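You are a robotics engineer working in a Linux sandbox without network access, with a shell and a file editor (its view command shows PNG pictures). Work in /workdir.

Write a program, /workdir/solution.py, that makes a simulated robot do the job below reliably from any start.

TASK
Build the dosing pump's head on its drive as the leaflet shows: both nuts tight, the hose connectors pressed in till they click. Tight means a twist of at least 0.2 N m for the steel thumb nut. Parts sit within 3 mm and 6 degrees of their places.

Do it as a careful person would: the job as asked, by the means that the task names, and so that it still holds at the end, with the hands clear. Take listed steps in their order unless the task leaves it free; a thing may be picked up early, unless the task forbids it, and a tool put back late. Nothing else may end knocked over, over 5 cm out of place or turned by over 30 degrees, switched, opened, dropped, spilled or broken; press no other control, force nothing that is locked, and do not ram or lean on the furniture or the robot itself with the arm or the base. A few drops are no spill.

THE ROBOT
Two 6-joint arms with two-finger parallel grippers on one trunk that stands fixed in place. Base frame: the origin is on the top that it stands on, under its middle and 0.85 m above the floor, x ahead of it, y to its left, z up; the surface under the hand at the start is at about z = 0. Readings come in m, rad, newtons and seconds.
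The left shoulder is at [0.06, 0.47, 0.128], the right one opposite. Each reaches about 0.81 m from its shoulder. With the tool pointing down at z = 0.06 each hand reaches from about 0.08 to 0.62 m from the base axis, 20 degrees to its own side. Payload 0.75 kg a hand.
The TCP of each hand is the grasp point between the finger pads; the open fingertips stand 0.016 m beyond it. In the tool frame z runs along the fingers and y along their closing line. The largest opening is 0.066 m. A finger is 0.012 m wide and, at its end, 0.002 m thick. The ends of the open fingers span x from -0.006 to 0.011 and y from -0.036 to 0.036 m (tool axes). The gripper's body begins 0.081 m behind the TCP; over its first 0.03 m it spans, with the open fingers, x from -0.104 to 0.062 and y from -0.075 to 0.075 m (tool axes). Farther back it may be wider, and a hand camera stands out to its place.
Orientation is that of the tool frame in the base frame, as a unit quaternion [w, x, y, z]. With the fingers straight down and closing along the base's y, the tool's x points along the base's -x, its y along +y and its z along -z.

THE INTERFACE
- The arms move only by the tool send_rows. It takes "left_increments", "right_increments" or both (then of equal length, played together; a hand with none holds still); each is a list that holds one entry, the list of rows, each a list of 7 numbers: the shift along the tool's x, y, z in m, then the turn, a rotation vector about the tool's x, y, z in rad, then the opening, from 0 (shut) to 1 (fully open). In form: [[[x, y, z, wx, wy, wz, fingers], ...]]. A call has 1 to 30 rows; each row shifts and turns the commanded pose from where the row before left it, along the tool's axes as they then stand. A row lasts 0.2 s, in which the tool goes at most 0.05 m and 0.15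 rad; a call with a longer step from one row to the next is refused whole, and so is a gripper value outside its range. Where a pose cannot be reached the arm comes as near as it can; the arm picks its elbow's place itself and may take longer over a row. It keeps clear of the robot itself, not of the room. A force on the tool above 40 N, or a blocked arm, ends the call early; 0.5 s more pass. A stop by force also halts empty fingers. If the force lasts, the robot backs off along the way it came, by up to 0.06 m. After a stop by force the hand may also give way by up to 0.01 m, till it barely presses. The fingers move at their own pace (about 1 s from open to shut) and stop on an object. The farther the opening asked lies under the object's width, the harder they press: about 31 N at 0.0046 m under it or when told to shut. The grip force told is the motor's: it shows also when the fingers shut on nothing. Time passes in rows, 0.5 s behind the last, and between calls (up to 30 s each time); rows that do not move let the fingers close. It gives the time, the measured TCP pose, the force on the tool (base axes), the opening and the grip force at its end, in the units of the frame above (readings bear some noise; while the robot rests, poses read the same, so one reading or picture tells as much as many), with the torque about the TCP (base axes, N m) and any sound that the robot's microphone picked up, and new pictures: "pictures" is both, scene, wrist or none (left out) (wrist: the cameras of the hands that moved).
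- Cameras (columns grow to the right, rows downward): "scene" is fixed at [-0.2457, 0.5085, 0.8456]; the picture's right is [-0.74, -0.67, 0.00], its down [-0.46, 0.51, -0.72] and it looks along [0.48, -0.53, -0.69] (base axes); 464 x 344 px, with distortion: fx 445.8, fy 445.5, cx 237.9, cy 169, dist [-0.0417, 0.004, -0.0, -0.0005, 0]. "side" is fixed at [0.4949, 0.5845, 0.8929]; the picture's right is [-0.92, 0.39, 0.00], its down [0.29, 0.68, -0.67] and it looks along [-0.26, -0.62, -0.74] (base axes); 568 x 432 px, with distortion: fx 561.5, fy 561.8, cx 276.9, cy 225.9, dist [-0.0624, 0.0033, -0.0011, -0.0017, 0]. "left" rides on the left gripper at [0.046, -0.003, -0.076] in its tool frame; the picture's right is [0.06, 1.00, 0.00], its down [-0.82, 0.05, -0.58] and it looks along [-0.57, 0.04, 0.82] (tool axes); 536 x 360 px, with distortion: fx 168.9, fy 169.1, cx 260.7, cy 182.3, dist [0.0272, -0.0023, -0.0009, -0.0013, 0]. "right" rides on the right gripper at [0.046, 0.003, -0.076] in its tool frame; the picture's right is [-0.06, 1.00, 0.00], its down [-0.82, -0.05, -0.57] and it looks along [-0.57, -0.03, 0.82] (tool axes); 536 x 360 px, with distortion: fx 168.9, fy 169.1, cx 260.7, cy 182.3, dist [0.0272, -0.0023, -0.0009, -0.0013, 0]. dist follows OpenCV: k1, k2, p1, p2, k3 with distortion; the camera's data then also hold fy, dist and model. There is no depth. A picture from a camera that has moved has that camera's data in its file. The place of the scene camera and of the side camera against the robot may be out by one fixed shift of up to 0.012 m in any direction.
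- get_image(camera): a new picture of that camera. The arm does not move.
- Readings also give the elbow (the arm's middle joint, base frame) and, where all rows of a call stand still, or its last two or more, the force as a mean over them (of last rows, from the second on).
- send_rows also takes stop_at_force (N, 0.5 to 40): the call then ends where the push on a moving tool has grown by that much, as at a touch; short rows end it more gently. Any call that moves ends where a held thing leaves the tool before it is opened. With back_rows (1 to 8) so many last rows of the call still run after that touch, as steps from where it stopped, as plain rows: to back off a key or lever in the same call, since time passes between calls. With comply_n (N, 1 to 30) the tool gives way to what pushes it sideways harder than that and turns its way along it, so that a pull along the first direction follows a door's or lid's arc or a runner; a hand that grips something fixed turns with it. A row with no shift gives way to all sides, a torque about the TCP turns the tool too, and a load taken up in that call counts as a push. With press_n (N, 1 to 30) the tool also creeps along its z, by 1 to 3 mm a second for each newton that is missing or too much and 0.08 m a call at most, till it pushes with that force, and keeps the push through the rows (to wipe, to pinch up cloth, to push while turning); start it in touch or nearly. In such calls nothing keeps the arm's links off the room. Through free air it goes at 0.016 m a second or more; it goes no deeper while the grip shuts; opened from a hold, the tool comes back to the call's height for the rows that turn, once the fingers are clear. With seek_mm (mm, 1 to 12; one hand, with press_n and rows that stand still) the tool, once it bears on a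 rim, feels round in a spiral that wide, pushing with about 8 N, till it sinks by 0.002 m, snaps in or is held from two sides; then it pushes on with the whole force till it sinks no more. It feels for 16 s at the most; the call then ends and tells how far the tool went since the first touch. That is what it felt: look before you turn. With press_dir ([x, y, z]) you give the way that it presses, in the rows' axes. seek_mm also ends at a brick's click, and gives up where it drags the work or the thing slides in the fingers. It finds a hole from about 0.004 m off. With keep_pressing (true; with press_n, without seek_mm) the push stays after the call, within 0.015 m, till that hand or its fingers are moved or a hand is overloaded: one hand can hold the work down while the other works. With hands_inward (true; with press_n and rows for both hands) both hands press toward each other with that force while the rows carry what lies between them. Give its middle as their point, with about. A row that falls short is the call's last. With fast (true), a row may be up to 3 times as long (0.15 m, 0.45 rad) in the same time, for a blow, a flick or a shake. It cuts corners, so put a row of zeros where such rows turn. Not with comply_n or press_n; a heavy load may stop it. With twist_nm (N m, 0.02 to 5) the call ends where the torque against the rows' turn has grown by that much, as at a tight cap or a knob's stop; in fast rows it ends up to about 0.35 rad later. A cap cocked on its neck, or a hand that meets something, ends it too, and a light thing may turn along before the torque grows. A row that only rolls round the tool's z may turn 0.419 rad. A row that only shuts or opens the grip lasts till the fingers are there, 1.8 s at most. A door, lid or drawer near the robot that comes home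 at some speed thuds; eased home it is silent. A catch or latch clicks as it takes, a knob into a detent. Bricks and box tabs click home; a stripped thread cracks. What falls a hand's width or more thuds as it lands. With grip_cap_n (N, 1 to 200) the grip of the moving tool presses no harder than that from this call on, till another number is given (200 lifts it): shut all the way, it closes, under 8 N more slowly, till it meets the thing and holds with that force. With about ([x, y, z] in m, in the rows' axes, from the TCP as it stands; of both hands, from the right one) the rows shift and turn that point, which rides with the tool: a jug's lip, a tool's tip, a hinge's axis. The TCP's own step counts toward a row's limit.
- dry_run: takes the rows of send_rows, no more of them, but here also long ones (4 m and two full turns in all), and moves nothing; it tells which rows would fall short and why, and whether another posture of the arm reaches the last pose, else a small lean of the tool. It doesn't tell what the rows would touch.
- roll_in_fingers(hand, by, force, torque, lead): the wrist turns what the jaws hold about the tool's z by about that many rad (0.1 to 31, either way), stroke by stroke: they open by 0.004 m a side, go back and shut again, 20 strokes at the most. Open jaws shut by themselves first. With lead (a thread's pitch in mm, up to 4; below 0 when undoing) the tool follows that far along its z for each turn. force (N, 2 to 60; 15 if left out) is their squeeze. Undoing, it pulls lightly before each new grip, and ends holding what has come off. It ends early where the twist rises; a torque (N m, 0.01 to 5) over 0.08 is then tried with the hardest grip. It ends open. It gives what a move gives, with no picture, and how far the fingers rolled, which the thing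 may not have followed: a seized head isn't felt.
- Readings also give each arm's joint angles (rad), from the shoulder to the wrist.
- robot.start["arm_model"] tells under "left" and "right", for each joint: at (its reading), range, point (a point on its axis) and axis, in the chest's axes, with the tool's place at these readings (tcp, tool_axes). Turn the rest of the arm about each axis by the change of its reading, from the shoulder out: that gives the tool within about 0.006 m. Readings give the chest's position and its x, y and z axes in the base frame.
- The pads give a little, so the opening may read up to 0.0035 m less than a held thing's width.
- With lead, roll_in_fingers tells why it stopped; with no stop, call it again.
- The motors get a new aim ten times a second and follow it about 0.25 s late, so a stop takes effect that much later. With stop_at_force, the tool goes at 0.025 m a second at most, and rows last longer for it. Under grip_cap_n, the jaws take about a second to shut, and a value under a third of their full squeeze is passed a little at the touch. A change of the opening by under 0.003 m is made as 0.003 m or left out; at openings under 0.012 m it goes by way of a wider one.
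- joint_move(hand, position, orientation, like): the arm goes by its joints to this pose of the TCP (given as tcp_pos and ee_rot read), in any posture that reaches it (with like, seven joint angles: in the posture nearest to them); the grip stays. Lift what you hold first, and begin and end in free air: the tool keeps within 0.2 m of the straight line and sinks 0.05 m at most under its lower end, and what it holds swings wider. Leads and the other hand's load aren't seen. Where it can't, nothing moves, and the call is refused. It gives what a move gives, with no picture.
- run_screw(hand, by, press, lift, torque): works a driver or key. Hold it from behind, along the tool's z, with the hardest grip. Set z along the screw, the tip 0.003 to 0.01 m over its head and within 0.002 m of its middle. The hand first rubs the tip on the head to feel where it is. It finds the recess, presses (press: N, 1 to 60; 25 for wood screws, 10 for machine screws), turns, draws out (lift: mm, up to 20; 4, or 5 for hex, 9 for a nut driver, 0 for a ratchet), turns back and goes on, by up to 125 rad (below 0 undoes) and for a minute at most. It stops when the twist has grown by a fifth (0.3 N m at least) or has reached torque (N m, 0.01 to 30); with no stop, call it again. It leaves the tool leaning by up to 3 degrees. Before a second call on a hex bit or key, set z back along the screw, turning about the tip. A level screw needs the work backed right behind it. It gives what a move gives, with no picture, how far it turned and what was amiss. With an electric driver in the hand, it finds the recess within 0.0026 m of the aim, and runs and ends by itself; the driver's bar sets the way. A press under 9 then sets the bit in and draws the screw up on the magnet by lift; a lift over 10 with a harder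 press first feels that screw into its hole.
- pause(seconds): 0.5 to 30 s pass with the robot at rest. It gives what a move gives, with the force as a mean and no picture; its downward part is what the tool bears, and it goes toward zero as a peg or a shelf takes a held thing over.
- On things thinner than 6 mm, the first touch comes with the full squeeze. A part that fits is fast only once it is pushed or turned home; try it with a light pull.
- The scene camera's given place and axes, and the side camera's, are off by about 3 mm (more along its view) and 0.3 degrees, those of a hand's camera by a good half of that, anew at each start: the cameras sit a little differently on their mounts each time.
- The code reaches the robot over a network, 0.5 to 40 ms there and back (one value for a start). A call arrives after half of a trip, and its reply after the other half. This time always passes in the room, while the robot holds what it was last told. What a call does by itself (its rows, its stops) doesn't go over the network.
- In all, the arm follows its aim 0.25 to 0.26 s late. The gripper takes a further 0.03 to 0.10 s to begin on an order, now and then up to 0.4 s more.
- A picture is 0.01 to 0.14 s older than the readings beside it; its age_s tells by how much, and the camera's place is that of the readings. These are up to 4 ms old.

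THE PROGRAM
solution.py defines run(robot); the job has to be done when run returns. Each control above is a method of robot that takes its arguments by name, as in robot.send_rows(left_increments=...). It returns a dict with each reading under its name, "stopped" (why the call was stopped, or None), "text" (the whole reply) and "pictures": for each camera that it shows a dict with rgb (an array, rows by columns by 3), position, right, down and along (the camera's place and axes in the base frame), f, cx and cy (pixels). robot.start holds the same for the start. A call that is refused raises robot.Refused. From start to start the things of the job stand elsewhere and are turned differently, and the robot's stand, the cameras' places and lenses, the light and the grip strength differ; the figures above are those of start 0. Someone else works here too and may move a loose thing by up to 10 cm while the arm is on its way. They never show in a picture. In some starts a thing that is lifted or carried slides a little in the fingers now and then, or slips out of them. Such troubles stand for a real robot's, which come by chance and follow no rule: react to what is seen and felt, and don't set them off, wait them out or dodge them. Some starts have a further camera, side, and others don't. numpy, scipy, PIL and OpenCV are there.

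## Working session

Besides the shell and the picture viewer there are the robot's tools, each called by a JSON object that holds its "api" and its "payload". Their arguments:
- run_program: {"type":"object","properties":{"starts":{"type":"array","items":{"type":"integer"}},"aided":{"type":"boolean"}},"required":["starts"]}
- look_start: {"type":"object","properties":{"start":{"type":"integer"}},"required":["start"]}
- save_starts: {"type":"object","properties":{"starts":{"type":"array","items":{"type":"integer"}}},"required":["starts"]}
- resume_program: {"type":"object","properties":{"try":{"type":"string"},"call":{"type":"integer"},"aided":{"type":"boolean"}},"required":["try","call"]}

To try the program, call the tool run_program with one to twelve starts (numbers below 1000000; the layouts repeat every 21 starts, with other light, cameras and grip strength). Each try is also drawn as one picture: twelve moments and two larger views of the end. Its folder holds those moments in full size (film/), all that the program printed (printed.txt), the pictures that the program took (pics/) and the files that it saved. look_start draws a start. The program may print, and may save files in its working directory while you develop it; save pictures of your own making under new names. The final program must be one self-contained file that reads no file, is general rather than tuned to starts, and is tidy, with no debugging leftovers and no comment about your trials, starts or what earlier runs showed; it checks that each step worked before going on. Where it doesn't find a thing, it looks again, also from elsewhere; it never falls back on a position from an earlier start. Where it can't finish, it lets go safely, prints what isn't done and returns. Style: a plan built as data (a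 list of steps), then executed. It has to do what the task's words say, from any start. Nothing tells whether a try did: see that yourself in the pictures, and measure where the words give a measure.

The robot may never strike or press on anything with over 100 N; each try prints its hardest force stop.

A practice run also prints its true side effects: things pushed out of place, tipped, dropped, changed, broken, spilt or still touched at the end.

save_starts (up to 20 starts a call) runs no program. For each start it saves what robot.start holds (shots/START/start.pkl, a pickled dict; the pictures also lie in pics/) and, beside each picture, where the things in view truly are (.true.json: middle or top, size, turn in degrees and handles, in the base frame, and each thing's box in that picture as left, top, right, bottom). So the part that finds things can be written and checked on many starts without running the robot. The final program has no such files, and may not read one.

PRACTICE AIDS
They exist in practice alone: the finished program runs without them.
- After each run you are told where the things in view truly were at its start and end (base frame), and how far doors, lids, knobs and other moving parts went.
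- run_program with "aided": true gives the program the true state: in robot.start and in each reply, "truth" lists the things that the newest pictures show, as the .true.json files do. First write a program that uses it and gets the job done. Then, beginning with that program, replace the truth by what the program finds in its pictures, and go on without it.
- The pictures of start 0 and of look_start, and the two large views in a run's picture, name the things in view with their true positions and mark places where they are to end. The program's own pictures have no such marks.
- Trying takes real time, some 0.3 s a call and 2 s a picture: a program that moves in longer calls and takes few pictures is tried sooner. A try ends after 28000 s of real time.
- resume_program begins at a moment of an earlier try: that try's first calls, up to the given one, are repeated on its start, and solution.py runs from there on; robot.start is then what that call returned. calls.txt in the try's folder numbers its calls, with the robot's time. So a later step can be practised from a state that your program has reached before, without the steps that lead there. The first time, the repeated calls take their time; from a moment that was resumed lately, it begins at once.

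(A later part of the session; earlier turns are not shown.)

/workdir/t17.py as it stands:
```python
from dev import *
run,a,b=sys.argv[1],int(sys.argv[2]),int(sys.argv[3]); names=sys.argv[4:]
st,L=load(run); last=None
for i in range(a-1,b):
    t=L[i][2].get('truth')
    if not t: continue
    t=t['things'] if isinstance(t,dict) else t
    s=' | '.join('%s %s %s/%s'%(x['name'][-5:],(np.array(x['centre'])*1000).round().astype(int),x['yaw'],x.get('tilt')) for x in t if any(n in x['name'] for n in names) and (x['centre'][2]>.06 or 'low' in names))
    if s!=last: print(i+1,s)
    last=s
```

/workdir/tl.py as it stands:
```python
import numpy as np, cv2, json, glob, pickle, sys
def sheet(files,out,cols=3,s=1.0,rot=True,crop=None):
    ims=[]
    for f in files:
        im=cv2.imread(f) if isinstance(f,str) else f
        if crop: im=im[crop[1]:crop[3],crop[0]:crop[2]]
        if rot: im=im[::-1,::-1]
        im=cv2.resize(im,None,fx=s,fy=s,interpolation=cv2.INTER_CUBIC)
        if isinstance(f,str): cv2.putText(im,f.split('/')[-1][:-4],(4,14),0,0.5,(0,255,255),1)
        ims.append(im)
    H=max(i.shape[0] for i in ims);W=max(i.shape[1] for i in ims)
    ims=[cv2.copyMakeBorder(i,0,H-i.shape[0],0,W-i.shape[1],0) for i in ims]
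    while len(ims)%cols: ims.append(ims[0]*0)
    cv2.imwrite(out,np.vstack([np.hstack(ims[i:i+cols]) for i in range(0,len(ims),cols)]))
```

```bash
cd /workdir; cat t15.py; python3 t17.py 029_start50 258 268 cover; cat s/20_shape.py
```

```text
"""t15.py run:idx[,idx..] ... -> v/a.png crops"""
from dev import *
import dev
opt={a.split('=')[0]:eval(a.split('=')[1]) for a in sys.argv[1:] if '=' in a}
crop=opt.get('crop',(170,150,370,330)); s=opt.get('s',2.2); ims=[]
for a in sys.argv[1:]:
    if '=' in a: continue
    run,idx=a.split(':'); st,L=load(run)
    for i in map(int,idx.split(',')):
        while not L[i-1][2].get('pictures'): i-=1
        im=list(L[i-1][2]['pictures'].values())[0]['rgb'][::-1,::-1,::-1]
        if crop: im=im[crop[1]:crop[3],crop[0]:crop[2]]
        im=cv2.resize(im,None,fx=s,fy=s,interpolation=cv2.INTER_CUBIC); cv2.putText(im,f'{run[-7:]} {i}',(4,14),0,.5,(0,255,255),1); ims.append(im)
sheet(ims,'v/a.png',opt.get('cols',3),1,rot=False)
258 cover [319 -85 122] -88.0/0


# ------------------------------------------------------------------------------------ shapes

# How the inner side of an edge differs from its outer side, as weights on red, green, blue and pure green.
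CUES = {'bright': (1 / 3, 1 / 3, 1 / 3, 0), 'dark': (-1 / 3, -1 / 3, -1 / 3, 0), 'red': (1, -.5, -.5, 0),
        'green': (0, 0, 0, 1.3), 'blue': (-.5, -.5, 1, 0), 'not red': (-.8, 0, 0, 0),
        'not blue': (0, 0, -.8, 0), 'cream': (.6, .4, -.3, 0), 'any': (0, 0, 0, 0), 'stripe': (0, 0, 0, 0)}
CUE = {name: i for i, name in enumerate(CUES)} | {None: -1}
CUE_WEIGHTS = np.array(list(CUES.values()), np.float32)


class Shape:
    """Edges that show in a picture, and solids that hide things and stand in the hand's way.

    An edge lies between two faces. It has one cue for when it is the outline (one face shows) and
    one for when it is a crease (both show).
    """

    def __init__(self):
        self.edges, self.barrels, self.boxes, self.posts = np.zeros((0, 14)), [], [], []

    def _add(self, points, along, face, side, outline, crease):
        columns = [np.broadcast_to(v, points.shape) for v in (points, along, face, side)]
        cues = np.broadcast_to([CUE[outline], CUE[crease]], (len(points), 2))
        self.edges = np.vstack([self.edges, np.hstack(columns + [cues])])

    def line(self, a, b, face, side, outline, crease, count):
        a, b = np.array(a, float), np.array(b, float)
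        self._add(a + (np.arange(count)[:, None] + .5) / count * (b - a), unit(b - a), face, side, outline, crease)

    def rim(self, centre, radius, face, outline, crease, count, arc=(0, 2 * np.pi), outward=1):
        a = arc[0] + (np.arange(count) + .5) / count * (arc[1] - arc[0])
        out = np.c_[np.cos(a), np.sin(a), 0 * a]
        self._add(centre + radius * out, np.cross(Z, out), face, outward * out, outline, crease)

    def spot(self, centre, radius, face, cue, count):
        """A round mark or hole in a flat face."""
        self.rim(centre, radius, face, None, cue, count, outward=1e-3)

    def border(self, corners, z, face, outline, crease, counts, trim, outward=1):
        for i, (a, b) in enumerate(zip(corners, corners[1:] + corners[:1])):
            a, b = np.r_[a, z], np.r_[b, z]
            along = unit(b - a)
            self.line(a + trim * along, b - trim * along, face, outward * np.cross(along, Z), outline, crease,
                      counts[i % len(counts)])

    def barrel(self, centre, low, high, cue, count):
        """The two outlines of an upright round wall; low and high are (z, radius)."""
        share = (np.arange(count) + .5) / count
        z, radius = (np.array(low) + share[:, None] * np.subtract(high, low)).T
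        self.barrels.append((np.array(centre, float), z, radius, (high[1] - low[1]) / (high[0] - low[0]), CUE[cue]))

    def box(self, low, high):
        self.boxes.append((np.minimum(low, high).astype(float), np.maximum(low, high).astype(float)))

    def post(self, centre, radius, low, high):
        self.posts.append((np.array(centre, float), radius, low, high))

    def contour(self, eye):
        """Edge points that face the eye: their places, directions, outward directions and cues."""
        points, along, face, side = np.hsplit(self.edges[:, :12], 4)
        sight = unit(eye - points)
        flat = np.linalg.norm(side, axis=1) < .5
        a = (face * sight).sum(1)
        b = np.where(flat, a, (side * sight).sum(1))
        both = (a > 0) & (b > 0)
        cue = np.where(both, self.edges[:, 13], np.where((a > 0) | (b > 0), self.edges[:, 12], -1))
        cue[(abs(a) < .1) | (abs(b) < .08)] = -1
        rows = [np.c_[points, along, np.where(both[:, None], unit(side), face + side), cue]]
        for centre, z, radius, slope, cue in self.barrels:
            away = eye[:2] - centre
            cosine = (radius + slope * (eye[2] - z)) / max(length(away), 1e-6)
            for sign in (1, -1):
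                a = heading(away) + sign * np.arccos(np.clip(cosine, -1, 1))
                out = np.c_[np.cos(a), np.sin(a), 0 * a]
                rows.append(np.c_[centre + radius[:, None] * out[:, :2], z, Z + slope * out, out,
                                  np.where(abs(cosine) < .9, cue, -1)])
        rows = np.vstack(rows)
        rows = rows[rows[:, 9] >= 0]
        if (plain := rows[:, 9] == CUE['green']).any():     # all of one colour: only its outline shows
            beside = rows[:, :3] + unit(rows[:, 6:9])
            rows = rows[~(plain & self.hides(beside + 50 * unit(beside - eye), eye, -.2))]
        return rows[:, :3], rows[:, 3:6], rows[:, 6:9], rows[:, 9].astype(int)

    def hides(self, points, eye, margin):
        sight = eye - points
        sight[abs(sight) < 1e-9] = 1e-9
        hidden = np.zeros(len(points), bool)
        for low, high in self.boxes:
            a, b = (low - margin - points) / sight, (high + margin - points) / sight
            hidden |= np.minimum(np.maximum(a, b).min(1), 1) > np.maximum(np.minimum(a, b).max(1), 0) + 1e-6
        for centre, radius, low, high in self.posts:
            off = points[:, :2] - centre
            square, mixed = (sight[:, :2] ** 2).sum(1), (off * sight[:, :2]).sum(1)
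            root = np.sqrt(np.maximum(mixed ** 2 - square * ((off ** 2).sum(1) - (radius + margin) ** 2), 0))
            a, b = (low - margin - points[:, 2]) / sight[:, 2], (high + margin - points[:, 2]) / sight[:, 2]
            enter = np.maximum((-mixed - root) / square, np.minimum(a, b))
            leave = np.minimum((-mixed + root) / square, np.maximum(a, b))
            hidden |= np.minimum(leave, 1) > np.maximum(enter, 0) + 1e-6
        return hidden

    def distance(self, points):
        """How far each point is from the solids; negative inside."""
        beyond = [np.maximum(low - points, points - high) for low, high in self.boxes]
        beyond += [np.c_[np.linalg.norm(points[:, :2] - centre, axis=1) - radius,
                         np.maximum(low - points[:, 2], points[:, 2] - high)]
                   for centre, radius, low, high in self.posts]
        return np.min([np.linalg.norm(np.maximum(b, 0), axis=1) + np.minimum(b.max(1), 0) for b in beyond], axis=0)

    @cached_property
    def bounds(self):
        return self.skin.min(0), self.skin.max(0)

    @cached_property
    def skin(self):
        """Points on the solids' edges."""
        ring = np.c_[np.cos(np.arange(12) * np.pi / 6), np.sin(np.arange(12) * np.pi / 6)]
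        points = [np.c_[centre + radius * ring, np.full(12, z)]
                  for centre, radius, low, high in self.posts for z in (low, high)]
        for low, high in self.boxes:
            steps = [np.linspace(a, b, min(int((b - a) / 14) + 2, 12)) for a, b in zip(low, high)]
            points.append(np.array(list(product(steps[0], steps[1], (low[2], high[2])))))
        return np.vstack(points)


class Group:
    """Shapes that keep their places to each other; a body is a shape with its pose."""

    def __init__(self, bodies):
        self.bodies = bodies

    def contour(self, eye):
        pieces = []
        for shape, T in self.bodies:
            points, along, out, cues = shape.contour(apply(inverse(T), eye))
            pieces.append((apply(T, points), along @ T[:3, :3].T, out @ T[:3, :3].T, cues))
        return [np.concatenate(column) for column in zip(*pieces)]

    def hides(self, points, eye, margin):
        return np.any([shape.hides(apply(inverse(T), points), apply(inverse(T), eye), margin)
                       for shape, T in self.bodies], axis=0)


BOARD_TOP, BLOCK_TOP, DRIVE_TOP, SHAFT_TOP, STUD_TOP = 8.0, 20.0, 70.0, 109.0, 126.0
BOARD_LOW, BOARD_HIGH = np.array([-145.0, -310.0]), np.array([105.0, 310.0])
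DRIVE_LOW, DRIVE_HIGH = np.array([-74.5, -74.3]), np.array([64.0, 74.3])
BLOCK_HOLES = [(-95.0, -235.4), (-95.0, -279.4)]
STUDS = [(0.0, -49.0), (0.0, 49.0)]
PORTS = [(-52.0, -46.0), (-52.0, 46.0)]
PINS = [(20.5, 0.0), (0.0, 20.5), (-20.5, 0.0), (0.0, -20.5)]


def board_shape():
    """The kit's board with its white line."""
    s = Shape()
    s.border(rectangle(120, 305, x=-20), BOARD_TOP, Z, None, 'stripe', [24, 60], trim=6, outward=1e-3)
    s.box((*BOARD_LOW, -10), (*BOARD_HIGH, BOARD_TOP))
    return s


def block_shape():
    """The small block on the board in whose holes a connector can stand."""
    s = Shape()
    s.border(rectangle(12.3, 34.2, x=-95, y=-257.4), BLOCK_TOP, Z, 'bright', 'bright', [5, 12], trim=4)
    for hole in BLOCK_HOLES:
        s.spot((*hole, BLOCK_TOP), 3.7, Z, 'dark', 14)
    s.box((-107.3, -291.6, 0), (-82.7, -223.2, BLOCK_TOP - .3))
    return s


def drive_shape():
    s = Shape()
    s.border(rectangle(69.2, 74.3, x=-5.3), 69.2, Z, 'bright', None, [20], trim=8)
    for stud in STUDS:
        s.barrel(stud, (74, 2.7), (110, 2.7), 'dark', 8)
        s.post(stud, 2.8, DRIVE_TOP, STUD_TOP)
    s.box((*DRIVE_LOW, 0), (*DRIVE_HIGH, 69))
    s.post((0, 0), 6.5, DRIVE_TOP, SHAFT_TOP)
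    return s


def wheel_shape(colour, pins):
    """The rotor (with pins) or the disc (with holes for them); the origin is the plate's middle."""
    s = Shape()
    s.rim((0, 0, 4.4), 28, Z, colour, 'bright', 48)
    s.rim((0, 0, -4.4), 28, -Z, colour, None, 48)
    s.border(rectangle(5.3, 5.3), 4.4, Z, None, 'not ' + colour, [4], trim=1.2, outward=1e-3)
    s.post((0, 0), 28, -4.4, 4.4)
    for pin in PINS:
        if pins:
            s.barrel(pin, (9, 2.7), (24, 2.7), 'any', 6)
            s.post(pin, 2.7, 4, 29)
        else:
            s.spot((*pin, 4.4), 3.25, Z, 'not ' + colour, 10)
    return s


def roller_shape():
    """The origin is its middle."""
    s = Shape()
    for face in (Z, -Z):
        s.rim(8.5 * face, 8, face, 'any', 'any', 24)
        s.spot(8.5 * face, 3, face, 'dark', 14)
    s.barrel((0, 0), (-6.5, 8), (6.5, 8), 'any', 5)
    s.post((0, 0), 8, -8.5, 8.5)
    return s


def nut_shape():
    """The origin is its middle; the knurled head is on top and the collar below."""
    s = Shape()
    s.rim((0, 0, 8), 12.6, Z, 'any', 'any', 28)
    s.rim((0, 0, -4), 12.6, -Z, 'any', 'any', 28)
    s.barrel((0, 0), (-3, 12.6), (7, 12.6), 'any', 5)
    s.rim((0, 0, -8), 6, -Z, 'any', 'any', 14)
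    s.barrel((0, 0), (-7.5, 6), (-4.5, 6), 'any', 2)
    for face in (Z, -Z):
        s.spot(8 * face, 2.9, face, 'dark', 12)
    s.post((0, 0), 12.6, -4, 8)
    s.post((0, 0), 6, -8, -3)
    return s


def cassette_shape():
    """The origin lies in its underside, on the shaft's axis."""
    s = Shape()
    for side, stud, port in zip((-1, 1), STUDS, PORTS):
        s.spot((*stud, 39), 2.9, Z, 'dark', 12)
        s.spot((*port, 39), 9.16, Z, 'bright', 24)
        s.spot((*port, 39), 3.5, Z, 'dark', 12)
        s.line((-60, side * 33.45, 39), (0, side * 33.45, 39), Z, -side * Y, 'any', 'bright', 12)
        s.line((-60, side * 62.2, 39), (44, side * 62.2, 39), Z, side * Y, 'any', 'bright', 16)
        s.line((-66, side * 36, 39), (-66, side * 57, 39), Z, -X, 'any', 'bright', 5)
        s.line((50, side * 20, 39), (50, side * 56, 39), Z, X, 'any', 'bright', 7)
        s.box((-66, side * 33.5, 0), (50, side * 62, 39))
        s.box((24, side * 24, 0), (50, side * 34, 39))
    s.rim((0, 0, 39), 33.45, Z, 'any', 'bright', 16, arc=(-np.pi / 2, np.pi / 2), outward=-1)
    s.border(rectangle(6, 16, x=44), 58.5, Z, 'any', 'bright', [3, 8], trim=2)
    s.box((33.5, -34, 0), (50, 34, 39))
    s.box((38, -16, 39), (50, 16, 58.5))
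    return s


def cover_shape():
    """The origin is the middle of its underside."""
    s = Shape()
    for z, face in ((0, -Z), (6, Z)):
        s.border(rectangle(34, 62), z, face, 'any', None, [10, 20], trim=6)
    for stud in STUDS:
        s.spot((*stud, 6), 2.9, Z, 'any', 12)
    s.rim((0, 0, 25.5), 9.1, Z, 'blue', None, 24)
    s.rim((0, 0, 12.5), 9.1, -Z, 'blue', None, 12)
    s.barrel((0, 0), (14, 9.1), (24, 9.1), 'blue', 6)
    s.box((-34, -62, 0), (34, 62, 6))
    s.post((0, 0), 9.1, 12, 25.5)
    return s


def connector_shape():
    """The origin is its middle; the plug points down and the barb up, and the collar lies between them."""
    s = Shape()
    s.rim((0, 0, -18.15), 2.45, -Z, 'green', None, 8)
    s.barrel((0, 0), (-16, 3.45), (-9.5, 3.45), 'green', 4)
    s.rim((0, 0, -8.3), 6.8, -Z, 'green', None, 20)
    s.barrel((0, 0), (-7, 6.8), (3, 6.8), 'green', 7)
    s.rim((0, 0, 4.4), 6.8, Z, 'green', None, 20)
    s.barrel((0, 0), (5, 2.25), (8, 2.25), 'green', 2)
    s.barrel((0, 0), (10, 3.5), (17, 2), 'green', 5)
    s.rim((0, 0, 18.15), 1.4, Z, 'green', None, 6)
    for radius, low, high in ((3.45, -17.5, -8), (6.8, -8.3, 4.4), (2.1, 4, 17.5), (2.7, 9.5, 12.5)):
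        s.post((0, 0), radius, low, high)
    return s


def finger_shape():
    """The outline of the open fingers' ends as the hand's camera sees it, in the tool frame."""
    s = Shape()
    lines = [((-4, 34.56, 16), (-12.5, 35.98, -18), (0, -1, 0), 20),
             ((8.14, 37, 17), (12.97, 48.5, -8), (1, 1, 0), 20),
             ((-2, 33.73, 18.3), (3, 33.87, 18.8), (0, -1, 0), 4)]
    for (a, b, out, count), mirror in product(lines, ([1, 1, 1], [1, -1, 1])):
        a, b, out = np.multiply([a, b, out], mirror)
        s.line(a, b, unit([46, 0, -76] - a), 1e-3 * out, None, 'dark', count)
    return s


BOARD, BLOCK, DRIVE, FINGERS = board_shape(), block_shape(), drive_shape(), finger_shape()
STATION = Group([(shape, np.eye(4)) for shape in (BOARD, BLOCK, DRIVE)])
SHAPES = {'rotor': wheel_shape('blue', pins=True), 'disc': wheel_shape('red', pins=False),
          'roller': roller_shape(), 'nut': nut_shape(),
          'cassette': cassette_shape(), 'cover': cover_shape(), 'connector': connector_shape()}
```

```bash
cd /workdir; cat s/30_vision.py s/40_calib.py
```

```text
# ------------------------------------------------------------------------------------ vision

# Two convex pieces that enclose one open finger, in the tool frame.
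FINGER_HULLS = [np.array(hull, float) for hull in (
    [(-4, 33.6, 18), (6, 33.6, 19), (-4, 37, 18), (8, 37, 18), (13, 48.5, -8), (9, 40, -41), (12, 60, -35),
     (-21, 42, -55), (-21, 64, -50), (-8, 45, -5)],
    [(9, 40, -38), (12, 62, -35), (22, 42, -50), (22, 66, -50), (19, 41, -42), (19, 66, -42), (22, 42, -58),
     (22, 66, -58), (-22, 42, -58), (-22, 42, -52), (-18, 42, -72), (16, 42, -72), (16, 66, -72)])]
FULL_OPENING = 66.0


class View:
    """A picture together with the pose T of the camera that took it."""

    def __init__(self, picture, T):
        red, green, blue = cv2.split(np.asarray(picture['rgb']).astype(np.float32))
        self.image = cv2.merge([red, green, blue, np.maximum(green - np.maximum(red, blue), -10)])
        self.focal = np.array([picture['f'], picture.get('fy', picture['f'])], float)
        self.centre = np.array([picture['cx'], picture['cy']], float)
        self.lens = np.array(picture.get('dist', np.zeros(5)), float)
        self.covered = np.zeros(self.image.shape[:2], np.uint8)
        self.T, self.tool, self.located, self.agreement = T, None, False, 0.0

    @property
    def eye(self):
        return self.T[:3, 3]

    def anchor(self, T):
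        """Corrects the poses of camera and tool so that what seemed to have the pose T lies at the origin."""
        self.T, self.tool, self.located = inverse(T) @ self.T, inverse(T) @ self.tool, True

    def cover_fingers(self, tool, opening):
        for hull, side in product(FINGER_HULLS, (1, -1)):
            corners = self.project(apply(tool, (hull - (FULL_OPENING - opening) / 2 * Y) * [1, side, 1]))
            cv2.fillConvexPoly(self.covered, cv2.convexHull(np.round(corners).astype(np.int32)), 1)
        self.covered = cv2.dilate(self.covered, np.ones((7, 7), np.uint8))

    def project(self, points):
        local = (points - self.eye) @ self.T[:3, :3]
        depth = np.maximum(local[..., 2], 1)
        x, y = local[..., 0] / depth, local[..., 1] / depth
        square = np.minimum(x * x + y * y, 6)
        k1, k2, p1, p2 = self.lens[:4]
        radial = 1 + k1 * square + k2 * square ** 2
        return np.stack([x * radial + 2 * p1 * x * y + p2 * (square + 2 * x * x),
                         y * radial + 2 * p2 * x * y + p1 * (square + 2 * y * y)], -1) * self.focal + self.centre

    def rays(self, pixels):
        matrix = np.array([[self.focal[0], 0, self.centre[0]], [0, self.focal[1], self.centre[1]], [0, 0, 1]])
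        flat = cv2.undistortPoints(np.array(pixels, float).reshape(-1, 1, 2), matrix, self.lens).reshape(-1, 2)
        return unit(np.c_[flat, np.ones(len(flat))] @ self.T[:3, :3].T)

    def on_level(self, pixels, z):
        rays = self.rays(pixels)
        return self.eye + rays * ((z - self.eye[2]) / np.minimum(rays[:, 2], -1e-3))[:, None]

    def shows(self, points, blockers=()):
        """Which points lie in the picture, behind neither the fingers nor the blockers."""
        pixels = self.project(points)
        seen = ((points - self.eye) @ self.T[:3, 2] > 20) & (pixels > 3).all(-1)
        seen &= (pixels < np.array(self.covered.shape[::-1]) - 4).all(-1)
        seen[seen] = self.covered[pixels[seen][:, 1].astype(int), pixels[seen][:, 0].astype(int)] == 0
        for shape, T in blockers:
            back = inverse(T)
            seen[seen] = ~shape.hides(apply(back, points[seen]), apply(back, self.eye), 0.7)
        return seen

    def colours(self, pixels):
        pixels = pixels.astype(np.float32)
        return cv2.remap(self.image, pixels[..., 0], pixels[..., 1], cv2.INTER_CUBIC, borderMode=cv2.BORDER_REPLICATE)

    def tints(self, points, cue):
        """How strongly the picture has the cue's colour at each point, for its brightness there."""
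        colours = self.colours(self.project(points)[None])[0]
        return colours @ CUE_WEIGHTS[CUE[cue]] / (colours[:, :3].mean(1) + 1)

    def nearest_edges(self, pixels, normals, cues, reach):
        """Looks along each normal for an edge of the right kind: how far off it is, and how strong."""
        steps = np.arange(-reach - 2, reach + 2.01, .5)
        across = pixels[:, None] + steps[None, :, None] * normals[:, None]
        along = (normals[:, ::-1] * [1, -1])[:, None]
        profile = (self.colours(across - along) + self.colours(across) + self.colours(across + along)) / 3
        fall = -2 * gaussian_filter1d(profile, 1.2, axis=1, order=1, mode='nearest')
        answer = (fall * CUE_WEIGHTS[cues][:, None]).sum(2)
        plain, stripe = cues == CUE['any'], cues == CUE['stripe']
        answer[plain] = np.sqrt((fall[plain, :, :3] ** 2).mean(2))
        answer[stripe] = -8 * gaussian_filter1d(profile[stripe, :, :3].mean(2), 2, axis=1, order=2, mode='nearest')
        before, here, after, steps = answer[:, 3:-5], answer[:, 4:-4], answer[:, 5:-3], steps[4:-4]
        merit = np.where((here > before) & (here >= after), np.sqrt(np.maximum(here, 0)), 0)
        best = (merit * np.exp(-(steps / reach) ** 2)).argmax(1)
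        before, here, after, merit = (a[np.arange(len(best)), best] for a in (before, here, after, merit))
        fine = .25 * np.clip((after - before) / np.maximum(2 * here - before - after, 1e-6), -1, 1)
        return steps[best] + fine, np.where(merit > 0, here, 0)

    def match(self, shape, T, blockers, reach):
        """Pairs the shape's visible edge points with edges in the picture."""
        eye = apply(inverse(T), self.eye)
        points, along, out, cues = shape.contour(eye)
        seen = self.shows(apply(T, points), blockers) & ~shape.hides(points, eye, -0.6)
        if seen.sum() < 4:
            return None
        points = points[seen]
        pixels = self.project(apply(T, points))
        normals = unit((self.project(apply(T, points + .1 * along[seen])) - pixels)[:, ::-1] * [1, -1])
        normals *= np.sign(((self.project(apply(T, points + .1 * out[seen])) - pixels) * normals).sum(1))[:, None]
        offsets, strength = self.nearest_edges(pixels, normals, cues[seen], reach)
        return points, pixels + offsets[:, None] * normals, normals, np.clip((strength - 1.5) / 5, 0, 1)


@dataclass
class Fit:
    T: np.ndarray
    score: float          # share of the visible edge points that met an edge in the picture
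    count: int            # number of visible edge points
    weight: np.ndarray    # what the edges alone tell about the twist: inverse covariance
    pull: np.ndarray      # ... and the weight times the twist that they still ask for

    @property
    def seen(self):
        """Whether the shape is there; the fewer the points, the more of them may meet edges by chance."""
        return self.count > 10 and self.score > .25 + 1.1 / np.sqrt(self.count)


def fit_shape(shape, start, views, prior, reaches, blockers=(), pivot=(0, 0, 0), guess=None):
    """Moves the shape from its start until its edges lie on those in the pictures.

    prior is the covariance of the twist about pivot, a point in the shape's frame. The search
    begins at guess, if there is one.
    """
    anchor, back = start @ pose(pivot), pose(-np.array(pivot, float))
    stiffness, here = np.linalg.inv(prior), anchor if guess is None else guess @ pose(pivot)
    weight, pull, hits = np.zeros((6, 6)), np.zeros(6), np.zeros(0)
    for reach in reaches:
        matches = [(view, view.match(shape, here @ back, blockers, reach)) for view in views]
        matches = [(view, found) for view, found in matches if found]
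        if not matches:
            return Fit(start, 0.0, 0, np.zeros((6, 6)), np.zeros(6))
        for tolerance in np.maximum(reach * np.array([.5, .35, .25]), .45):
            rows, misses, trust = [], [], []
            for view, (points, pixels, normals, strength) in matches:
                points = apply(here @ back, points)
                seen = view.project(points)
                slope = ((view.project(points + .01 * np.eye(3)[:, None]) - seen) * normals).sum(2).T / .01
                rows.append(np.c_[slope, np.cross(points - here[:3, 3], slope)])
                misses.append(((pixels - seen) * normals).sum(1))
                trust.append(strength)
            rows, misses, trust = np.vstack(rows), np.concatenate(misses), np.concatenate(trust)
            hits = trust / (1 + (misses / .9) ** 4)
            trust = trust / (1 + (misses / tolerance) ** 2) ** 2 / (2 * tolerance) ** 2
            weight, pull = rows.T @ (trust[:, None] * rows), rows.T @ (trust * misses)
            step = np.linalg.solve(weight + stiffness, pull + stiffness @ twist_to(here, anchor))
            here, pull = nudged(here, step), pull - weight @ step
    return Fit(here @ back, float(hits.mean()), len(hits), weight, pull)


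# ------------------------------------------------------------------ kinematics and calibration

JOINTS = [0, 1, 3, 4, 5, 6]      # the readings that belong to the six real joints
READING_NOISE = 0.9e-3
HAND_CENTRE = 120.0              # the hand's weight acts this far behind the TCP


def rotation_of(quaternion):
    w, *axis = unit(np.array(quaternion, float))
    return turn(unit(np.array(axis)) * 2 * np.arctan2(length(axis), w))


def straightened(columns):
    u, _, v = np.linalg.svd(np.array(columns, float).T)
    return u @ v


def stated_pose(picture):
    """The pose in the base frame that a picture gives for its camera."""
    axes = straightened([picture[axis] for axis in ('right', 'down', 'along')])
    return pose(1000 * np.array(picture['position']), axes)


@dataclass
class Shot:
    """A picture from a hand's camera, with the readings that go with it."""
    hand: str
    picture: dict
    q: np.ndarray
    opening: float


class Chain:
    """The joints of one arm, in the base frame."""

    def __init__(self, start, hand):
        model, chest = start['arm_model'][hand], np.array(start['chest position'])
        self.zero = np.array(model['at'])[JOINTS]
        self.limits = np.array(model['range'])[JOINTS]
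        self.points = 1000 * (np.array(model['point'])[JOINTS] + chest)
        self.axes = unit(np.array(model['axis'], float)[JOINTS])
        self.home = pose(1000 * (np.array(model['tcp']) + chest), straightened(model['tool_axes']))

    def forward(self, q):
        """The tool's pose, and the axis of each joint with a point on it."""
        R, shift, axes, points = np.eye(3), np.zeros(3), np.empty((6, 3)), np.empty((6, 3))
        for i in range(6):
            axes[i], points[i] = R @ self.axes[i], R @ self.points[i] + shift
            R = R @ turn(self.axes[i] * (q[i] - self.zero[i]))
            shift = points[i] - R @ self.points[i]
        return pose(shift, R) @ self.home, axes, points

    def levers(self, q):
        """The lever that the hand's weight has about each joint, in m."""
        T, axes, points = self.forward(q)
        arm = T[:3, 3] - HAND_CENTRE * T[:3, 2] - points
        return (axes[:, 1] * arm[:, 0] - axes[:, 0] * arm[:, 1]) / 1000

    def inverse(self, goal, q):
        """Joint angles near q that reach the goal, or None."""
        for _ in range(14):
            T, axes, points = self.forward(q)
            miss = twist_to(T, goal)
            if length(miss[:3]) < .02 and length(miss[3:]) < 1e-4:
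                return q
            step = np.linalg.solve(joint_twists(axes, points, T[:3, 3]) + 1e-9 * np.eye(6), miss)
            q = q + step / max(1, abs(step).max() / .5)
        return None

    def usual_posture(self, goal):
        """A guess at the joint angles, with the elbow up and the forearm not rolled."""
        wrist = goal[:3, 3] - 200 * goal[:3, 2]
        q = np.array([heading(wrist - self.points[0]) * np.sign(self.axes[0, 2]), 0.2, 1.5, 0.0, 1.3, 0.0])
        T, axes, _ = self.forward(q)
        R = T[:3, :3]
        q[5] = heading(R.T @ swing(goal[:3, 2], R[:, 2]) @ goal[:3, 0]) * np.sign(axes[5] @ R[:, 2])
        return q


def joint_twists(axes, points, place):
    return np.vstack([np.cross(axes, place - points).T, axes.T])


class Calibration:
    """Where the station stands, and how the hands truly lie against their readings.

    The unknowns are the station's x, y and yaw in the base frame and, for each arm, the offsets of
    its six joints, the sag of shoulder, elbow and wrist, and the twist of its camera on its mount.
    """
    SAGGING = np.array([[0, 1, 0, 0, 0, 0], [0, 0, 1, 0, 0, 0], [0, 0, 0, 1, 1, 0]], float).T
    ARM_SPREAD = np.r_[[.02] * 3, [.03] * 2, .04, [.012] * 3, [1.5] * 3, [.004] * 3]

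    def __init__(self, start):
        self.chains = {hand: Chain(start, hand) for hand in HANDS}
        self.mounts, self.sightings = {}, []
        arm = np.r_[np.zeros(6), 0, -.025, -.012, np.zeros(6)]
        self.expected = np.r_[np.zeros(3), arm, arm]
        self.deviation = np.r_[12, 12, .02, self.ARM_SPREAD, self.ARM_SPREAD]
        for hand in HANDS:
            tool = pose(1000 * np.array(start[hand + '_tcp_pos']), rotation_of(start[hand + '_ee_rot']))
            self.mounts[hand] = inverse(tool) @ stated_pose(start['pictures'][hand])
        self.values, self.covariance = self.expected.copy(), spread(self.deviation)

    @staticmethod
    def _columns(hand):
        first = 3 + 15 * HANDS.index(hand)
        return slice(first, first + 15)

    @property
    def base(self):
        """The base frame's pose in the station frame."""
        return inverse(pose((*self.values[:2], 0), turn(self.values[2] * Z)))

    def set_station(self, place, yaw):
        self.values[:3] = self.expected[:3] = (*place[:2], yaw)

    def check_mount(self, hand, picture):
        """Corrects the camera's place on the hand by where the open fingers show in its picture."""
        view = View(picture, self.mounts[hand])
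        fit = fit_shape(FINGERS, np.eye(4), [view], spread([2] * 3, [1e-5] * 3), (6, 4, 2.5, 1.5))
        if fit.score > .75:
            self.mounts[hand] = inverse(fit.T) @ view.T
            self.deviation[self._columns(hand)][9:12] = .4
        return fit.score > .75

    def mount(self, hand):
        twist = self.values[self._columns(hand)][9:]
        return self.mounts[hand] @ pose(twist[:3], turn(twist[3:]))

    def _bend(self, hand, q):
        values = self.values[self._columns(hand)]
        return values[:6] + self.chains[hand].levers(q) * (self.SAGGING @ values[6:9])

    def links(self, hand, q):
        """The tool's true pose at readings q, and the joints' axes with a point on each."""
        T, axes, points = self.chains[hand].forward(q + self._bend(hand, q))
        base = self.base
        return base @ T, axes @ base[:3, :3].T, apply(base, points)

    def readings(self, hand, goal, near=None):
        """The joint readings at which the tool truly has the goal pose, or None."""
        chain, goal = self.chains[hand], inverse(self.base) @ goal
        q = chain.inverse(goal, chain.usual_posture(goal) if near is None else near + self._bend(hand, near))
        if q is None:
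            return None
        if near is None:
            q[5] = wrap(q[5])
        return q - self._bend(hand, q - self._bend(hand, q))

    def camera(self, hand, q):
        """The camera's pose, how it depends on the unknowns, and its covariance from the readings."""
        tool, axes, points = self.links(hand, q)
        T = tool @ self.mount(hand)
        joints = joint_twists(axes, points, T[:3, 3])
        slope = np.zeros((6, len(self.values)))
        slope[:3, :2] = -self.base[:3, :2]
        slope[:, 2] = np.r_[-np.cross(Z, T[:3, 3]), -Z]
        slope[:, self._columns(hand)] = np.c_[joints, joints * self.chains[hand].levers(q) @ self.SAGGING,
                                              np.kron(np.eye(2), T[:3, :3])]
        return T, slope, READING_NOISE ** 2 * joints @ joints.T + spread([.25] * 3, [5e-4] * 3)

    def solve(self):
        """Solves for the unknowns from all the camera poses that were measured."""
        for _ in range(3 if len(self.sightings) < 12 else 1):
            weight = np.diag(self.deviation ** -2.0)
            pull = weight @ (self.expected - self.values)
            for hand, q, T, covariance in self.sightings:
                predicted, slope, noise = self.camera(hand, q)
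                miss, trust = twist_to(predicted, T), np.linalg.inv(covariance + noise)
                doubt = np.linalg.inv(covariance + noise + slope @ self.covariance @ slope.T)
                trust /= 1 + miss @ doubt @ miss / 30
                weight += slope.T @ trust @ slope
                pull += slope.T @ trust @ miss
            self.values = self.values + np.linalg.solve(weight, pull)
        self.covariance = np.linalg.inv(weight)

    def settle(self, shots, landmarks):
        """Learns one arm anew. The first fit may take the wrong edges, so each shot is tried as the first."""
        hand, outcomes = shots[0].hand, []
        others = [sighting for sighting in self.sightings if sighting[0] != hand]
        for first in range(len(shots)):
            self.sightings, self.values = list(others), self.expected.copy()
            self.covariance = spread(self.deviation)
            self.solve()
            for shot in shots[first:] + shots[:first]:
                self.locate(shot, landmarks)
            self.sightings = list(others)
            agreement = sum(self.locate(shot, landmarks).agreement for shot in shots)
            outcomes.append((agreement, self.sightings, self.values, self.covariance))
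        dbg('settle', hand, *[round(o[0]) for o in outcomes])  #D
        _, self.sightings, self.values, self.covariance = max(outcomes, key=lambda outcome: outcome[0])

    def expect(self, shot):
        """The view of a shot as the readings have it, and the covariance of its camera's pose."""
        T, slope, noise = self.camera(shot.hand, shot.q)
        view = View(shot.picture, T)
        view.tool = T @ inverse(self.mount(shot.hand))
        view.cover_fingers(view.tool, shot.opening)
        return view, noise + slope @ self.covariance @ slope.T

    def locate(self, shot, landmarks, blockers=(), loaded=False, learn=True):
        """The view of a shot, with its camera's pose fitted to the edges of the landmarks if they show."""
        view, covariance = self.expect(shot)
        prior = 2 * covariance + loaded * spread([1.5] * 3, [.008] * 3)
        doubt = view.focal[0] * (np.sqrt(np.trace(prior[3:, 3:])) + np.sqrt(np.trace(prior[:3, :3])) / 250)
        reaches = [r for r in (13, 9, 6, 4) if r < 2.5 * doubt] + [3, 2, 1.5]
        twists = np.random.default_rng(0).multivariate_normal(np.zeros(6), 1.5 * covariance, int(doubt ** 2 / 40))
        guesses = [None] + [nudged(pose(view.eye), twist) @ pose(-view.eye) for twist in twists[:60 * (not loaded)]]
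        fit = max((fit_shape(landmarks, np.eye(4), [view], prior, reaches, blockers, view.eye, guess)
                   for guess in guesses), key=lambda fit: fit.score * fit.count ** .5)
        view.score, view.doubt, view.count = fit.score, doubt, fit.count  #D
        view.agreement = fit.score * fit.count
        if fit.score > .55 and fit.count >= 20:
            view.anchor(fit.T)
            if learn:
                covariance = np.linalg.inv(fit.weight + np.linalg.inv(spread([30] * 3, [.2] * 3)))
                self.sightings.append((shot.hand, shot.q, nudged(view.T, -covariance @ fit.pull), covariance))
                self.solve()
        return view
```

```bash
cd /workdir; cat off.py dev.py t17.py; cat x/harness.py | head -80; python3 t15.py 029_start50:253 crop=None s=2 cols=1
```

```text
"""offline access to a run: job state + views"""
from dev import *
import dev
def state(run,n):
    class U(pickle.Unpickler):
        def persistent_load(s,p): return getattr(dev,p)
        def find_class(s,m,nm):
            return getattr(dev,nm) if hasattr(dev,nm) and not m.startswith(('numpy','builtins')) else super().find_class(m,nm)
    job=Job.__new__(Job); job.__dict__.update(U(open(f'/workdir/runs/{run}/state_{n}.pkl','rb')).load())
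    job.done=[s for s in PLAN if s.name in job.done]; job.load=None
    return job
def shot_at(L,i):
    while not L[i-1][2].get('pictures'): i-=1
    h=L[i-1][1]['camera']; j=i-1
    while L[j][0]=='get_image': j-=1
    r=L[j][2]; return Shot(h,L[i-1][2]['pictures'][h],np.array(r[h+'_joint angles'])[JOINTS],1000*r[h+'_opening']),L[i-1][2].get('truth')
def things(t): return t['things'] if isinstance(t,dict) else t
def frame(st):
    d=[t for t in things(st['truth']) if t['name']=='pump drive'][0]; yaw=(d['yaw']+90)*DEG
    return inverse(pose(np.r_[d['centre'][:2],0]*1000+5*turn(yaw*Z)[:,0],turn(yaw*Z)))
"""dev helpers: loads the solution's modules as one namespace"""
import glob,pickle,json,sys,time,os
import numpy as np, cv2
from tl import sheet
np.set_printoptions(precision=2,suppress=True,linewidth=200)
for _f in sorted(glob.glob('/workdir/s/[0-9]*.py')): exec(compile(open(_f).read(),_f,'exec'))
def dbg(*a): print(*[round(x,2) if isinstance(x,float) else x for x in a])
def overlay(view,items,s=2,crop=None,label=''):
    im=cv2.resize(view.image[:,:,2::-1].clip(0,255).astype(np.uint8),None,fx=s,fy=s,interpolation=cv2.INTER_CUBIC)
    for i,(shape,T) in enumerate(items):
        m=view.match(shape,T,[b for j,b in enumerate(items) if j!=i],2)
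        if not m: continue
        P,px,n,w=m; uv=view.project(apply(T,P)); r=((px-uv)*n).sum(1)
        for u,ok in zip((uv+.5)*s-.5,(abs(r)<.8)&(w>.3)): cv2.circle(im,(int(round(u[0])),int(round(u[1]))),int(s>=3),(0,255,0) if ok else (0,0,255),-1)
    if crop is not None:
        u=view.project(np.array(crop[0],float))*s; im=cv2.getRectSubPix(im,(crop[1],crop[2]),(float(u[0]),float(u[1])))
    im=im[::-1,::-1].copy(); cv2.putText(im,label,(4,14),0,.5,(0,255,255),1); return im
def load(run):
    st,L=pickle.load(open(sorted(glob.glob(f'/workdir/runs/{run}*/log.pkl'),key=lambda p:(len(p),p))[0] if not os.path.exists(run) else run,'rb'))
    for l in L:
        for p in l[2].get('pictures',{}).values(): p['rgb']=cv2.imdecode(p['rgb'],1)
    return st,L
def pics(run,idx,crop=(170,130,370,290),s=2.6,cols=3,out='v/a.png'):
    st,L=load(run); ims=[]
    for i in idx:
        while not L[i-1][2].get('pictures'): i-=1
        im=list(L[i-1][2]['pictures'].values())[0]['rgb'][::-1,::-1,::-1]
        if crop: im=im[crop[1]:crop[3],crop[0]:crop[2]]
        im=cv2.resize(im,None,fx=s,fy=s,interpolation=cv2.INTER_CUBIC); cv2.putText(im,str(i),(4,14),0,.5,(0,255,255),1); ims.append(im)
    sheet(ims,out,cols,1,rot=False)
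from dev import *
run,a,b=sys.argv[1],int(sys.argv[2]),int(sys.argv[3]); names=sys.argv[4:]
st,L=load(run); last=None
for i in range(a-1,b):
    t=L[i][2].get('truth')
    if not t: continue
    t=t['things'] if isinstance(t,dict) else t
    s=' | '.join('%s %s %s/%s'%(x['name'][-5:],(np.array(x['centre'])*1000).round().astype(int),x['yaw'],x.get('tilt')) for x in t if any(n in x['name'] for n in names) and (x['centre'][2]>.06 or 'low' in names))
    if s!=last: print(i+1,s)
    last=s


# ---- development harness
import pickle, time, os, sys, traceback, builtins
np.set_printoptions(precision=1, suppress=True, linewidth=200)
LOG=[]; CLOCK=[0]; OFFSET=[0]; RESUME=None; STOP=None; TRUE={}
def dbg(*a):
    with open('dbg.txt','a') as f: builtins.print('[%d %.0f]'%(len(LOG),CLOCK[0]),*[round(x,2) if isinstance(x,float) else x for x in a],file=f)
def print(*a):
    dbg('**',*a)
    if a[0]!='done:': builtins.print('%.0f'%CLOCK[0],*a,flush=True)
def note(r):
    t=r.get('truth')
    if t: TRUE['last']=t['things'] if isinstance(t,dict) else t; TRUE.setdefault('all',[]).extend(TRUE['last'])
class Logged:
    def __init__(s,robot): s._r=robot; s.start=robot.start; s.Refused=robot.Refused; note(robot.start)
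    def __getattr__(s,name):
        def call(**k):
            t=time.time(); r=getattr(s._r,name)(**k); CLOCK[0]=r.get('clock',CLOCK[0]); note(r)
            c=dict(r); c['pictures']={n:{**p,'rgb':cv2.imencode('.png',p['rgb'])[1]} for n,p in r.get('pictures',{}).items()}
            LOG.append((name,k,c,time.time()-t))
            if 'heard' in r.get('text','') or r.get('stopped'): dbg('   !!',extra(r)[:150])
            return r
        return call
def extra(r): return ' | '.join(l for l in r['text'].split('\n') if l and not l.startswith(('left_','right_','chest','clock','right joints','left joints','pictures','truth')))
KIND={'pump rotor': 'rotor', 'rotor disc': 'disc', 'pump roller': 'roller', 'steel thumb nut': 'nut', 'tube cassette': 'cassette', 'pump cover': 'cover', 'hose connector': 'connector'}
MIDDLE={'rotor':(0,0,12.4),'cassette':(-8,0,29.5),'cover':(0,0,12.8)}
def true_frame():
    d=[t for t in TRUE['all'] if t['name']=='pump drive'][0]; yaw=(d['yaw']+90)*DEG
    return inverse(pose(np.r_[d['centre'][:2],0]*1000+5*turn(yaw*Z)[:,0],turn(yaw*Z)))
def true_of(job,part,T):
    c=[t for t in TRUE.get('last',[]) if KIND.get(t['name'])==part.kind]
    if not c: return ''
    p=apply(T,np.array(MIDDLE.get(part.kind,(0,0,0)),float)); t=min(c,key=lambda t:length(apply(true_frame(),np.array(t['centre'])*1000)-p))
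    return 'TRUE-est %s tilt %d/%.0f'%((apply(true_frame(),np.array(t['centre'])*1000)-p).round(1),t['tilt'],angle(T[:3,2],Z)/DEG)
def truth(job):
    if 'all' not in TRUE: return
    seen={(t['name'],tuple(t['centre'])):t for t in TRUE['all'][-250:] if t['name'] in KIND}
    for t in seen.values():
        p=apply(true_frame(),np.array(t['centre'])*1000)
        m=[q for q in job.loose if q.kind==KIND[t['name']] and length((q.place-p)[:2])<16]
        if p[2]<70 and not m: dbg('MISSED',t['name'],p,t['tilt'])
        elif m and abs(m[0].tilt/DEG-t['tilt'])>10: dbg('TILT',t['name'],p,t['tilt'],m[0].tilt/DEG)
NAMES=('Arm','Part','Calibration','Chain','Transfer','Step','Load','Handle')
def save_state(job,name):
    robots=[(a,a.robot,a.reply) for a in job.arms.values()]
    for a,_,r in robots: a.robot=None; a.reply={k:v for k,v in r.items() if k!='pictures'}
    d={k:v for k,v in job.__dict__.items() if k not in('robot','views')}; d['done']=[s.name for s in job.done]; d['call']=len(LOG)+OFFSET[0]
    class P(pickle.Pickler):
        def persistent_id(s,o):
            if isinstance(o,type) and o.__name__ in NAMES: return o.__name__
    with open(f'state_{name}.pkl','wb') as f: P(f).dump(d)
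    for a,rb,r in robots: a.robot=rb; a.reply=r
    dbg('== state',name,'call',d['call'],'cpu',round(time.process_time()))
def load_state(job,path):
    class U(pickle.Unpickler):
        def persistent_load(s,p): return globals()[p]
    job.__dict__.update(U(open(path,'rb')).load()); OFFSET[0]=job.call
    job.done=[s for s in PLAN if s.name in job.done]
    for a in job.arms.values(): a.robot=job.robot; a.reply={**a.reply,**job.robot.start}
def dump(r): pickle.dump((r.start,LOG),open('log.pkl','wb'))
def checkpoint(job):
    save_state(job,len(job.done)); dump(job.robot)
    if STOP is not None and len(job.done)>=STOP: raise KeyboardInterrupt
_run=run
def run(robot):
    r=Logged(robot); t=time.time()
    if RESUME:
        def init(s,robot): s.robot=robot; load_state(s,RESUME)
        Job.__init__=init; Job.set_up=lambda s:None
    try: _run(r)
    except KeyboardInterrupt: pass
    except Exception: dbg(traceback.format_exc()); traceback.print_exc(file=sys.stdout)
    finally:
        dump(r); builtins.print('sim',round(CLOCK[0]),'real',round(time.time()-t),'in calls',round(sum(l[3] for l in LOG)),'pictures',sum(l[0]=='get_image' for l in LOG),'cpu',round(time.process_time()))
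```

View /workdir/v/a.png

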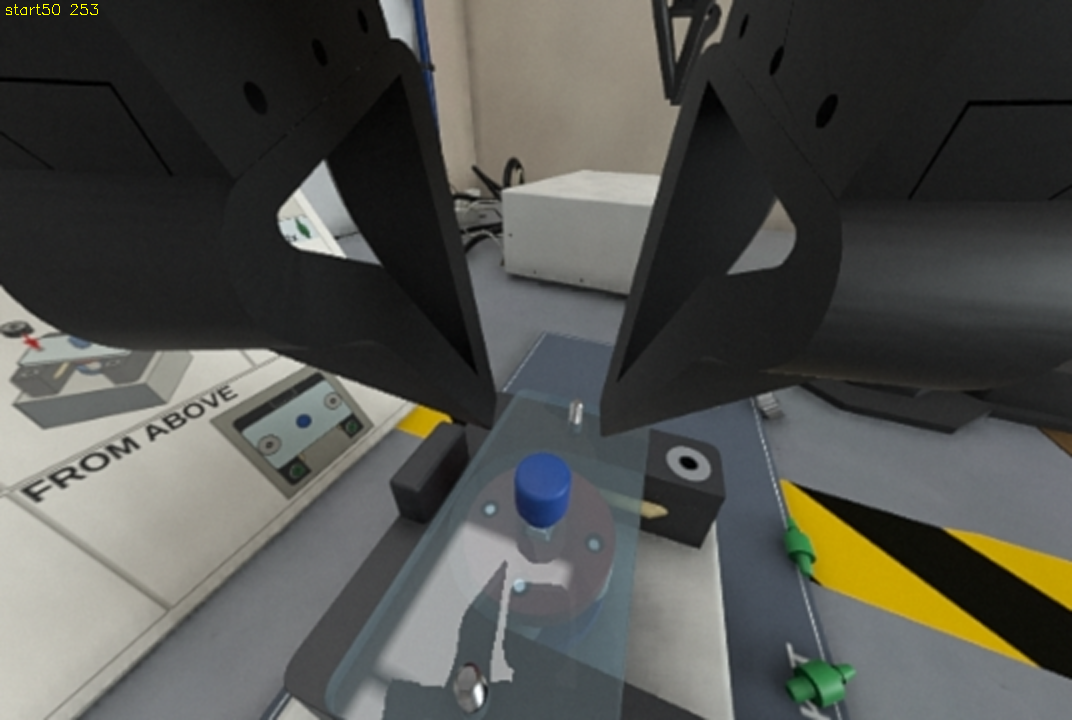

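```bash
cd /workdir; grep -n "\*\*\|== route\|found" runs/029_start50/dbg.txt | tail -32 | cut -c1-260; echo; grep -n "\*\*\|== route\|found" runs/029_start72/dbg.txt | tail -32 | cut -c1-260
```

```text
73:[99 126] == route roller 3 on its pin [143.9 -65.8   8.4] [('right', np.float64(3.5), [-20.0, -1.0, 88.0], 7)] dry 0
91:[123 146] ** done: roller 3 on its pin
93:[123 146] == route roller 4 on its pin [ 87.3 -19.1  15.9] [('right', np.float64(5.0), [0.0, -20.0, 88.0], 15)] dry 0
117:[153 174] ** done: roller 4 on its pin
119:[153 174] == route disc on the pins [  43.1 -260.3   12.6] [('right', np.float64(2.4), [0.0, 0.0, 101.0], 0)] dry 0
135:[175 195] ** done: disc on the pins
137:[179 195] == route cassette on the studs [ 11.2 250.1   8.2] [('left', np.float64(6.7), [0.0, 0.0, 70.0], 35)] dry 4
169:[233 242] ** done: cassette on the studs
171:[233 242] == route cover on the studs [-98.3 200.    8.5] [('left', np.float64(3.4), [0.0, 0.0, 109.0], 22)] dry 4
185:[253 264] ** setback: the cover does not sit in its place
194:[286 298] found 0.0 connector 0.91@[-133, -26, 15]/90 0.86@[-140, -95, 15]/90
195:[286 298] found 0.0 nut 0.92@[-121, 72, 16]/0 0.86@[-153, -242, 11]/42
197:[303 298] == route nut 1 on its stud [-121.1   71.6   15.8] [('left', np.float64(6.2), [-70.0, 135.0, 16.0], 0), ('right', np.float64(2.6), [0.0, -49.0, 129.0], 0)] dry 21
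215:[328 353] == route nut 1 on its stud [-69.6 136.1  16. ] [('right', np.float64(2.4), [0.0, -49.0, 129.0], 0)] dry 21
231:[353 378] ** done: nut 1 on its stud
272:[461 513] ** done: nut 1 tight
274:[476 513] == route nut 2 on its stud [-152.8 -242.1   11.4] [('right', np.float64(7.0), [50.0, -135.0, 16.0], 42), ('right', np.float64(2.5), [0.0, 49.0, 129.0], 0)] dry 36
286:[500 539] == route nut 2 on its stud [  50.4 -135.3   16. ] [('right', np.float64(2.5), [0.0, 49.0, 129.0], 0)] dry 39
306:[530 564] ** done: nut 2 on its stud
346:[638 694] ** done: nut 2 tight
348:[926 694] == route connector 1 pressed in [-140.3  -94.8   14.9] [('right', np.float64(9.1), [-95.0, -235.0, 28.0], 48), ('right', np.float64(3.9), [-52.0, -46.0, 117.0], 0)] dry 327
363:[1014 729] == route connector 1 pressed in [ -94.8 -234.7   28.4] [('right', np.float64(3.9), [-52.0, -46.0, 117.0], 0)] dry 392
390:[1053 758] ** done: connector 1 pressed in
392:[1203 758] == route connector 2 pressed in [-132.9  -25.7   14.6] [('right', np.float64(3.7), [50.0, -135.0, 15.0], 0), ('right', np.float64(7.6), [-95.0, -235.0, 28.0], 45), ('right', np.float64(4.0), [-52.0, 46.0, 117.0], 0)] dry 545
394:[1205 766] found 0.0 connector
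395:[1205 766] ** setback: the connector is not where it was
404:[1240 805] found 0.0 connector 0.92@[-111, -43, 15]/90
406:[1240 805] ** setback: no connector was found that a hand can bring to its seat
415:[1272 868] found 0.0 connector 0.91@[-111, -44, 15]/90
417:[1272 868] ** setback: no connector was found that a hand can bring to its seat
418:[1272 868] ** given up: no connector was found that a hand can bring to its seat
419:[1272 868] ** not done: connector 2 pressed in

73:[101 131] == route roller 3 on its pin [136.6 -47.9   8.5] [('right', np.float64(3.3), [-20.0, -0.0, 88.0], 0)] dry 0
90:[125 153] ** done: roller 3 on its pin
92:[125 153] == route roller 4 on its pin [ 157.6 -216.     8.2] [('right', np.float64(3.0), [-0.0, -20.0, 88.0], 0)] dry 0
108:[149 176] ** done: roller 4 on its pin
110:[149 176] == route disc on the pins [  59.4 -161.2   11.9] [('right', np.float64(2.6), [0.0, 0.0, 101.0], 0)] dry 0
137:[185 205] ** done: disc on the pins
139:[185 205] == route cassette on the studs [ 73.6 206.9   8.7] [('left', np.float64(5.5), [0.0, 0.0, 70.0], 35)] dry 0
157:[212 233] ** done: cassette on the studs
159:[212 233] == route cover on the studs [-79.1 147.    7.9] [('right', np.float64(2.1), [0.0, 0.0, 109.0], 0)] dry 0
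170:[225 252] ** setback: the right arm was stopped (stopped in row 7 (right hand): the held thing left the tool; the commanded pose is now the measured one)
179:[259 292] found 0.0 cover 0.95@[-85, 130, 7]/0
180:[259 292] found 0.0 connector 0.96@[-97, 59, 15]/90 0.88@[-142, -122, 15]/90
181:[259 292] found 0.0 nut 0.93@[-168, -39, 8]/0 0.87@[-107, 12, 16]/0
183:[259 292] == route cover on the studs [-84.8 130.2   7.5] [('right', np.float64(2.6), [0.0, 0.0, 109.0], 0)] dry 0
205:[289 350] ** done: cover on the studs
207:[289 350] == route nut 1 on its stud [-107.2   12.5   15.7] [('right', np.float64(3.9), [0.0, -49.0, 129.0], 7)] dry 0
223:[313 371] ** done: nut 1 on its stud
263:[416 503] ** done: nut 1 tight
265:[416 503] == route nut 2 on its stud [-168.3  -38.9    7.9] [('right', np.float64(2.6), [0.0, 49.0, 129.0], 0)] dry 0
291:[454 534] ** done: nut 2 on its stud
361:[641 742] ** done: nut 2 tight
363:[821 742] == route connector 1 pressed in [-141.7 -121.8   14.8] [('right', np.float64(4.1), [-10.0, -135.0, 15.0], 8), ('right', np.float64(7.7), [-95.0, -235.0, 28.0], 42), ('right', np.float64(3.9), [-52.0, -46.0, 117.0], 0)] dry 180
377:[975 779] == route connector 1 pressed in [  -9.9 -136.1   14.7] [('right', np.float64(7.7), [-95.0, -235.0, 28.0], 42), ('right', np.float64(3.9), [-52.0, -46.0, 117.0], 0)] dry 312
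390:[1057 809] == route connector 1 pressed in [ -95.5 -235.8   28.5] [('right', np.float64(3.9), [-52.0, -46.0, 117.0], 0)] dry 374
413:[1090 839] ** done: connector 1 pressed in
415:[1090 839] ** setback: no connector was found that a hand can bring to its seat
424:[1124 877] found 0.0 connector 0.88@[-97, 60, 14]/90
426:[1124 877] ** setback: no connector was found that a hand can bring to its seat
435:[1156 941] found 0.0 connector 0.95@[-97, 60, 15]/90
437:[1156 941] ** setback: no connector was found that a hand can bring to its seat
438:[1156 941] ** given up: no connector was found that a hand can bring to its seat
439:[1156 941] ** not done: connector 2 pressed in
```

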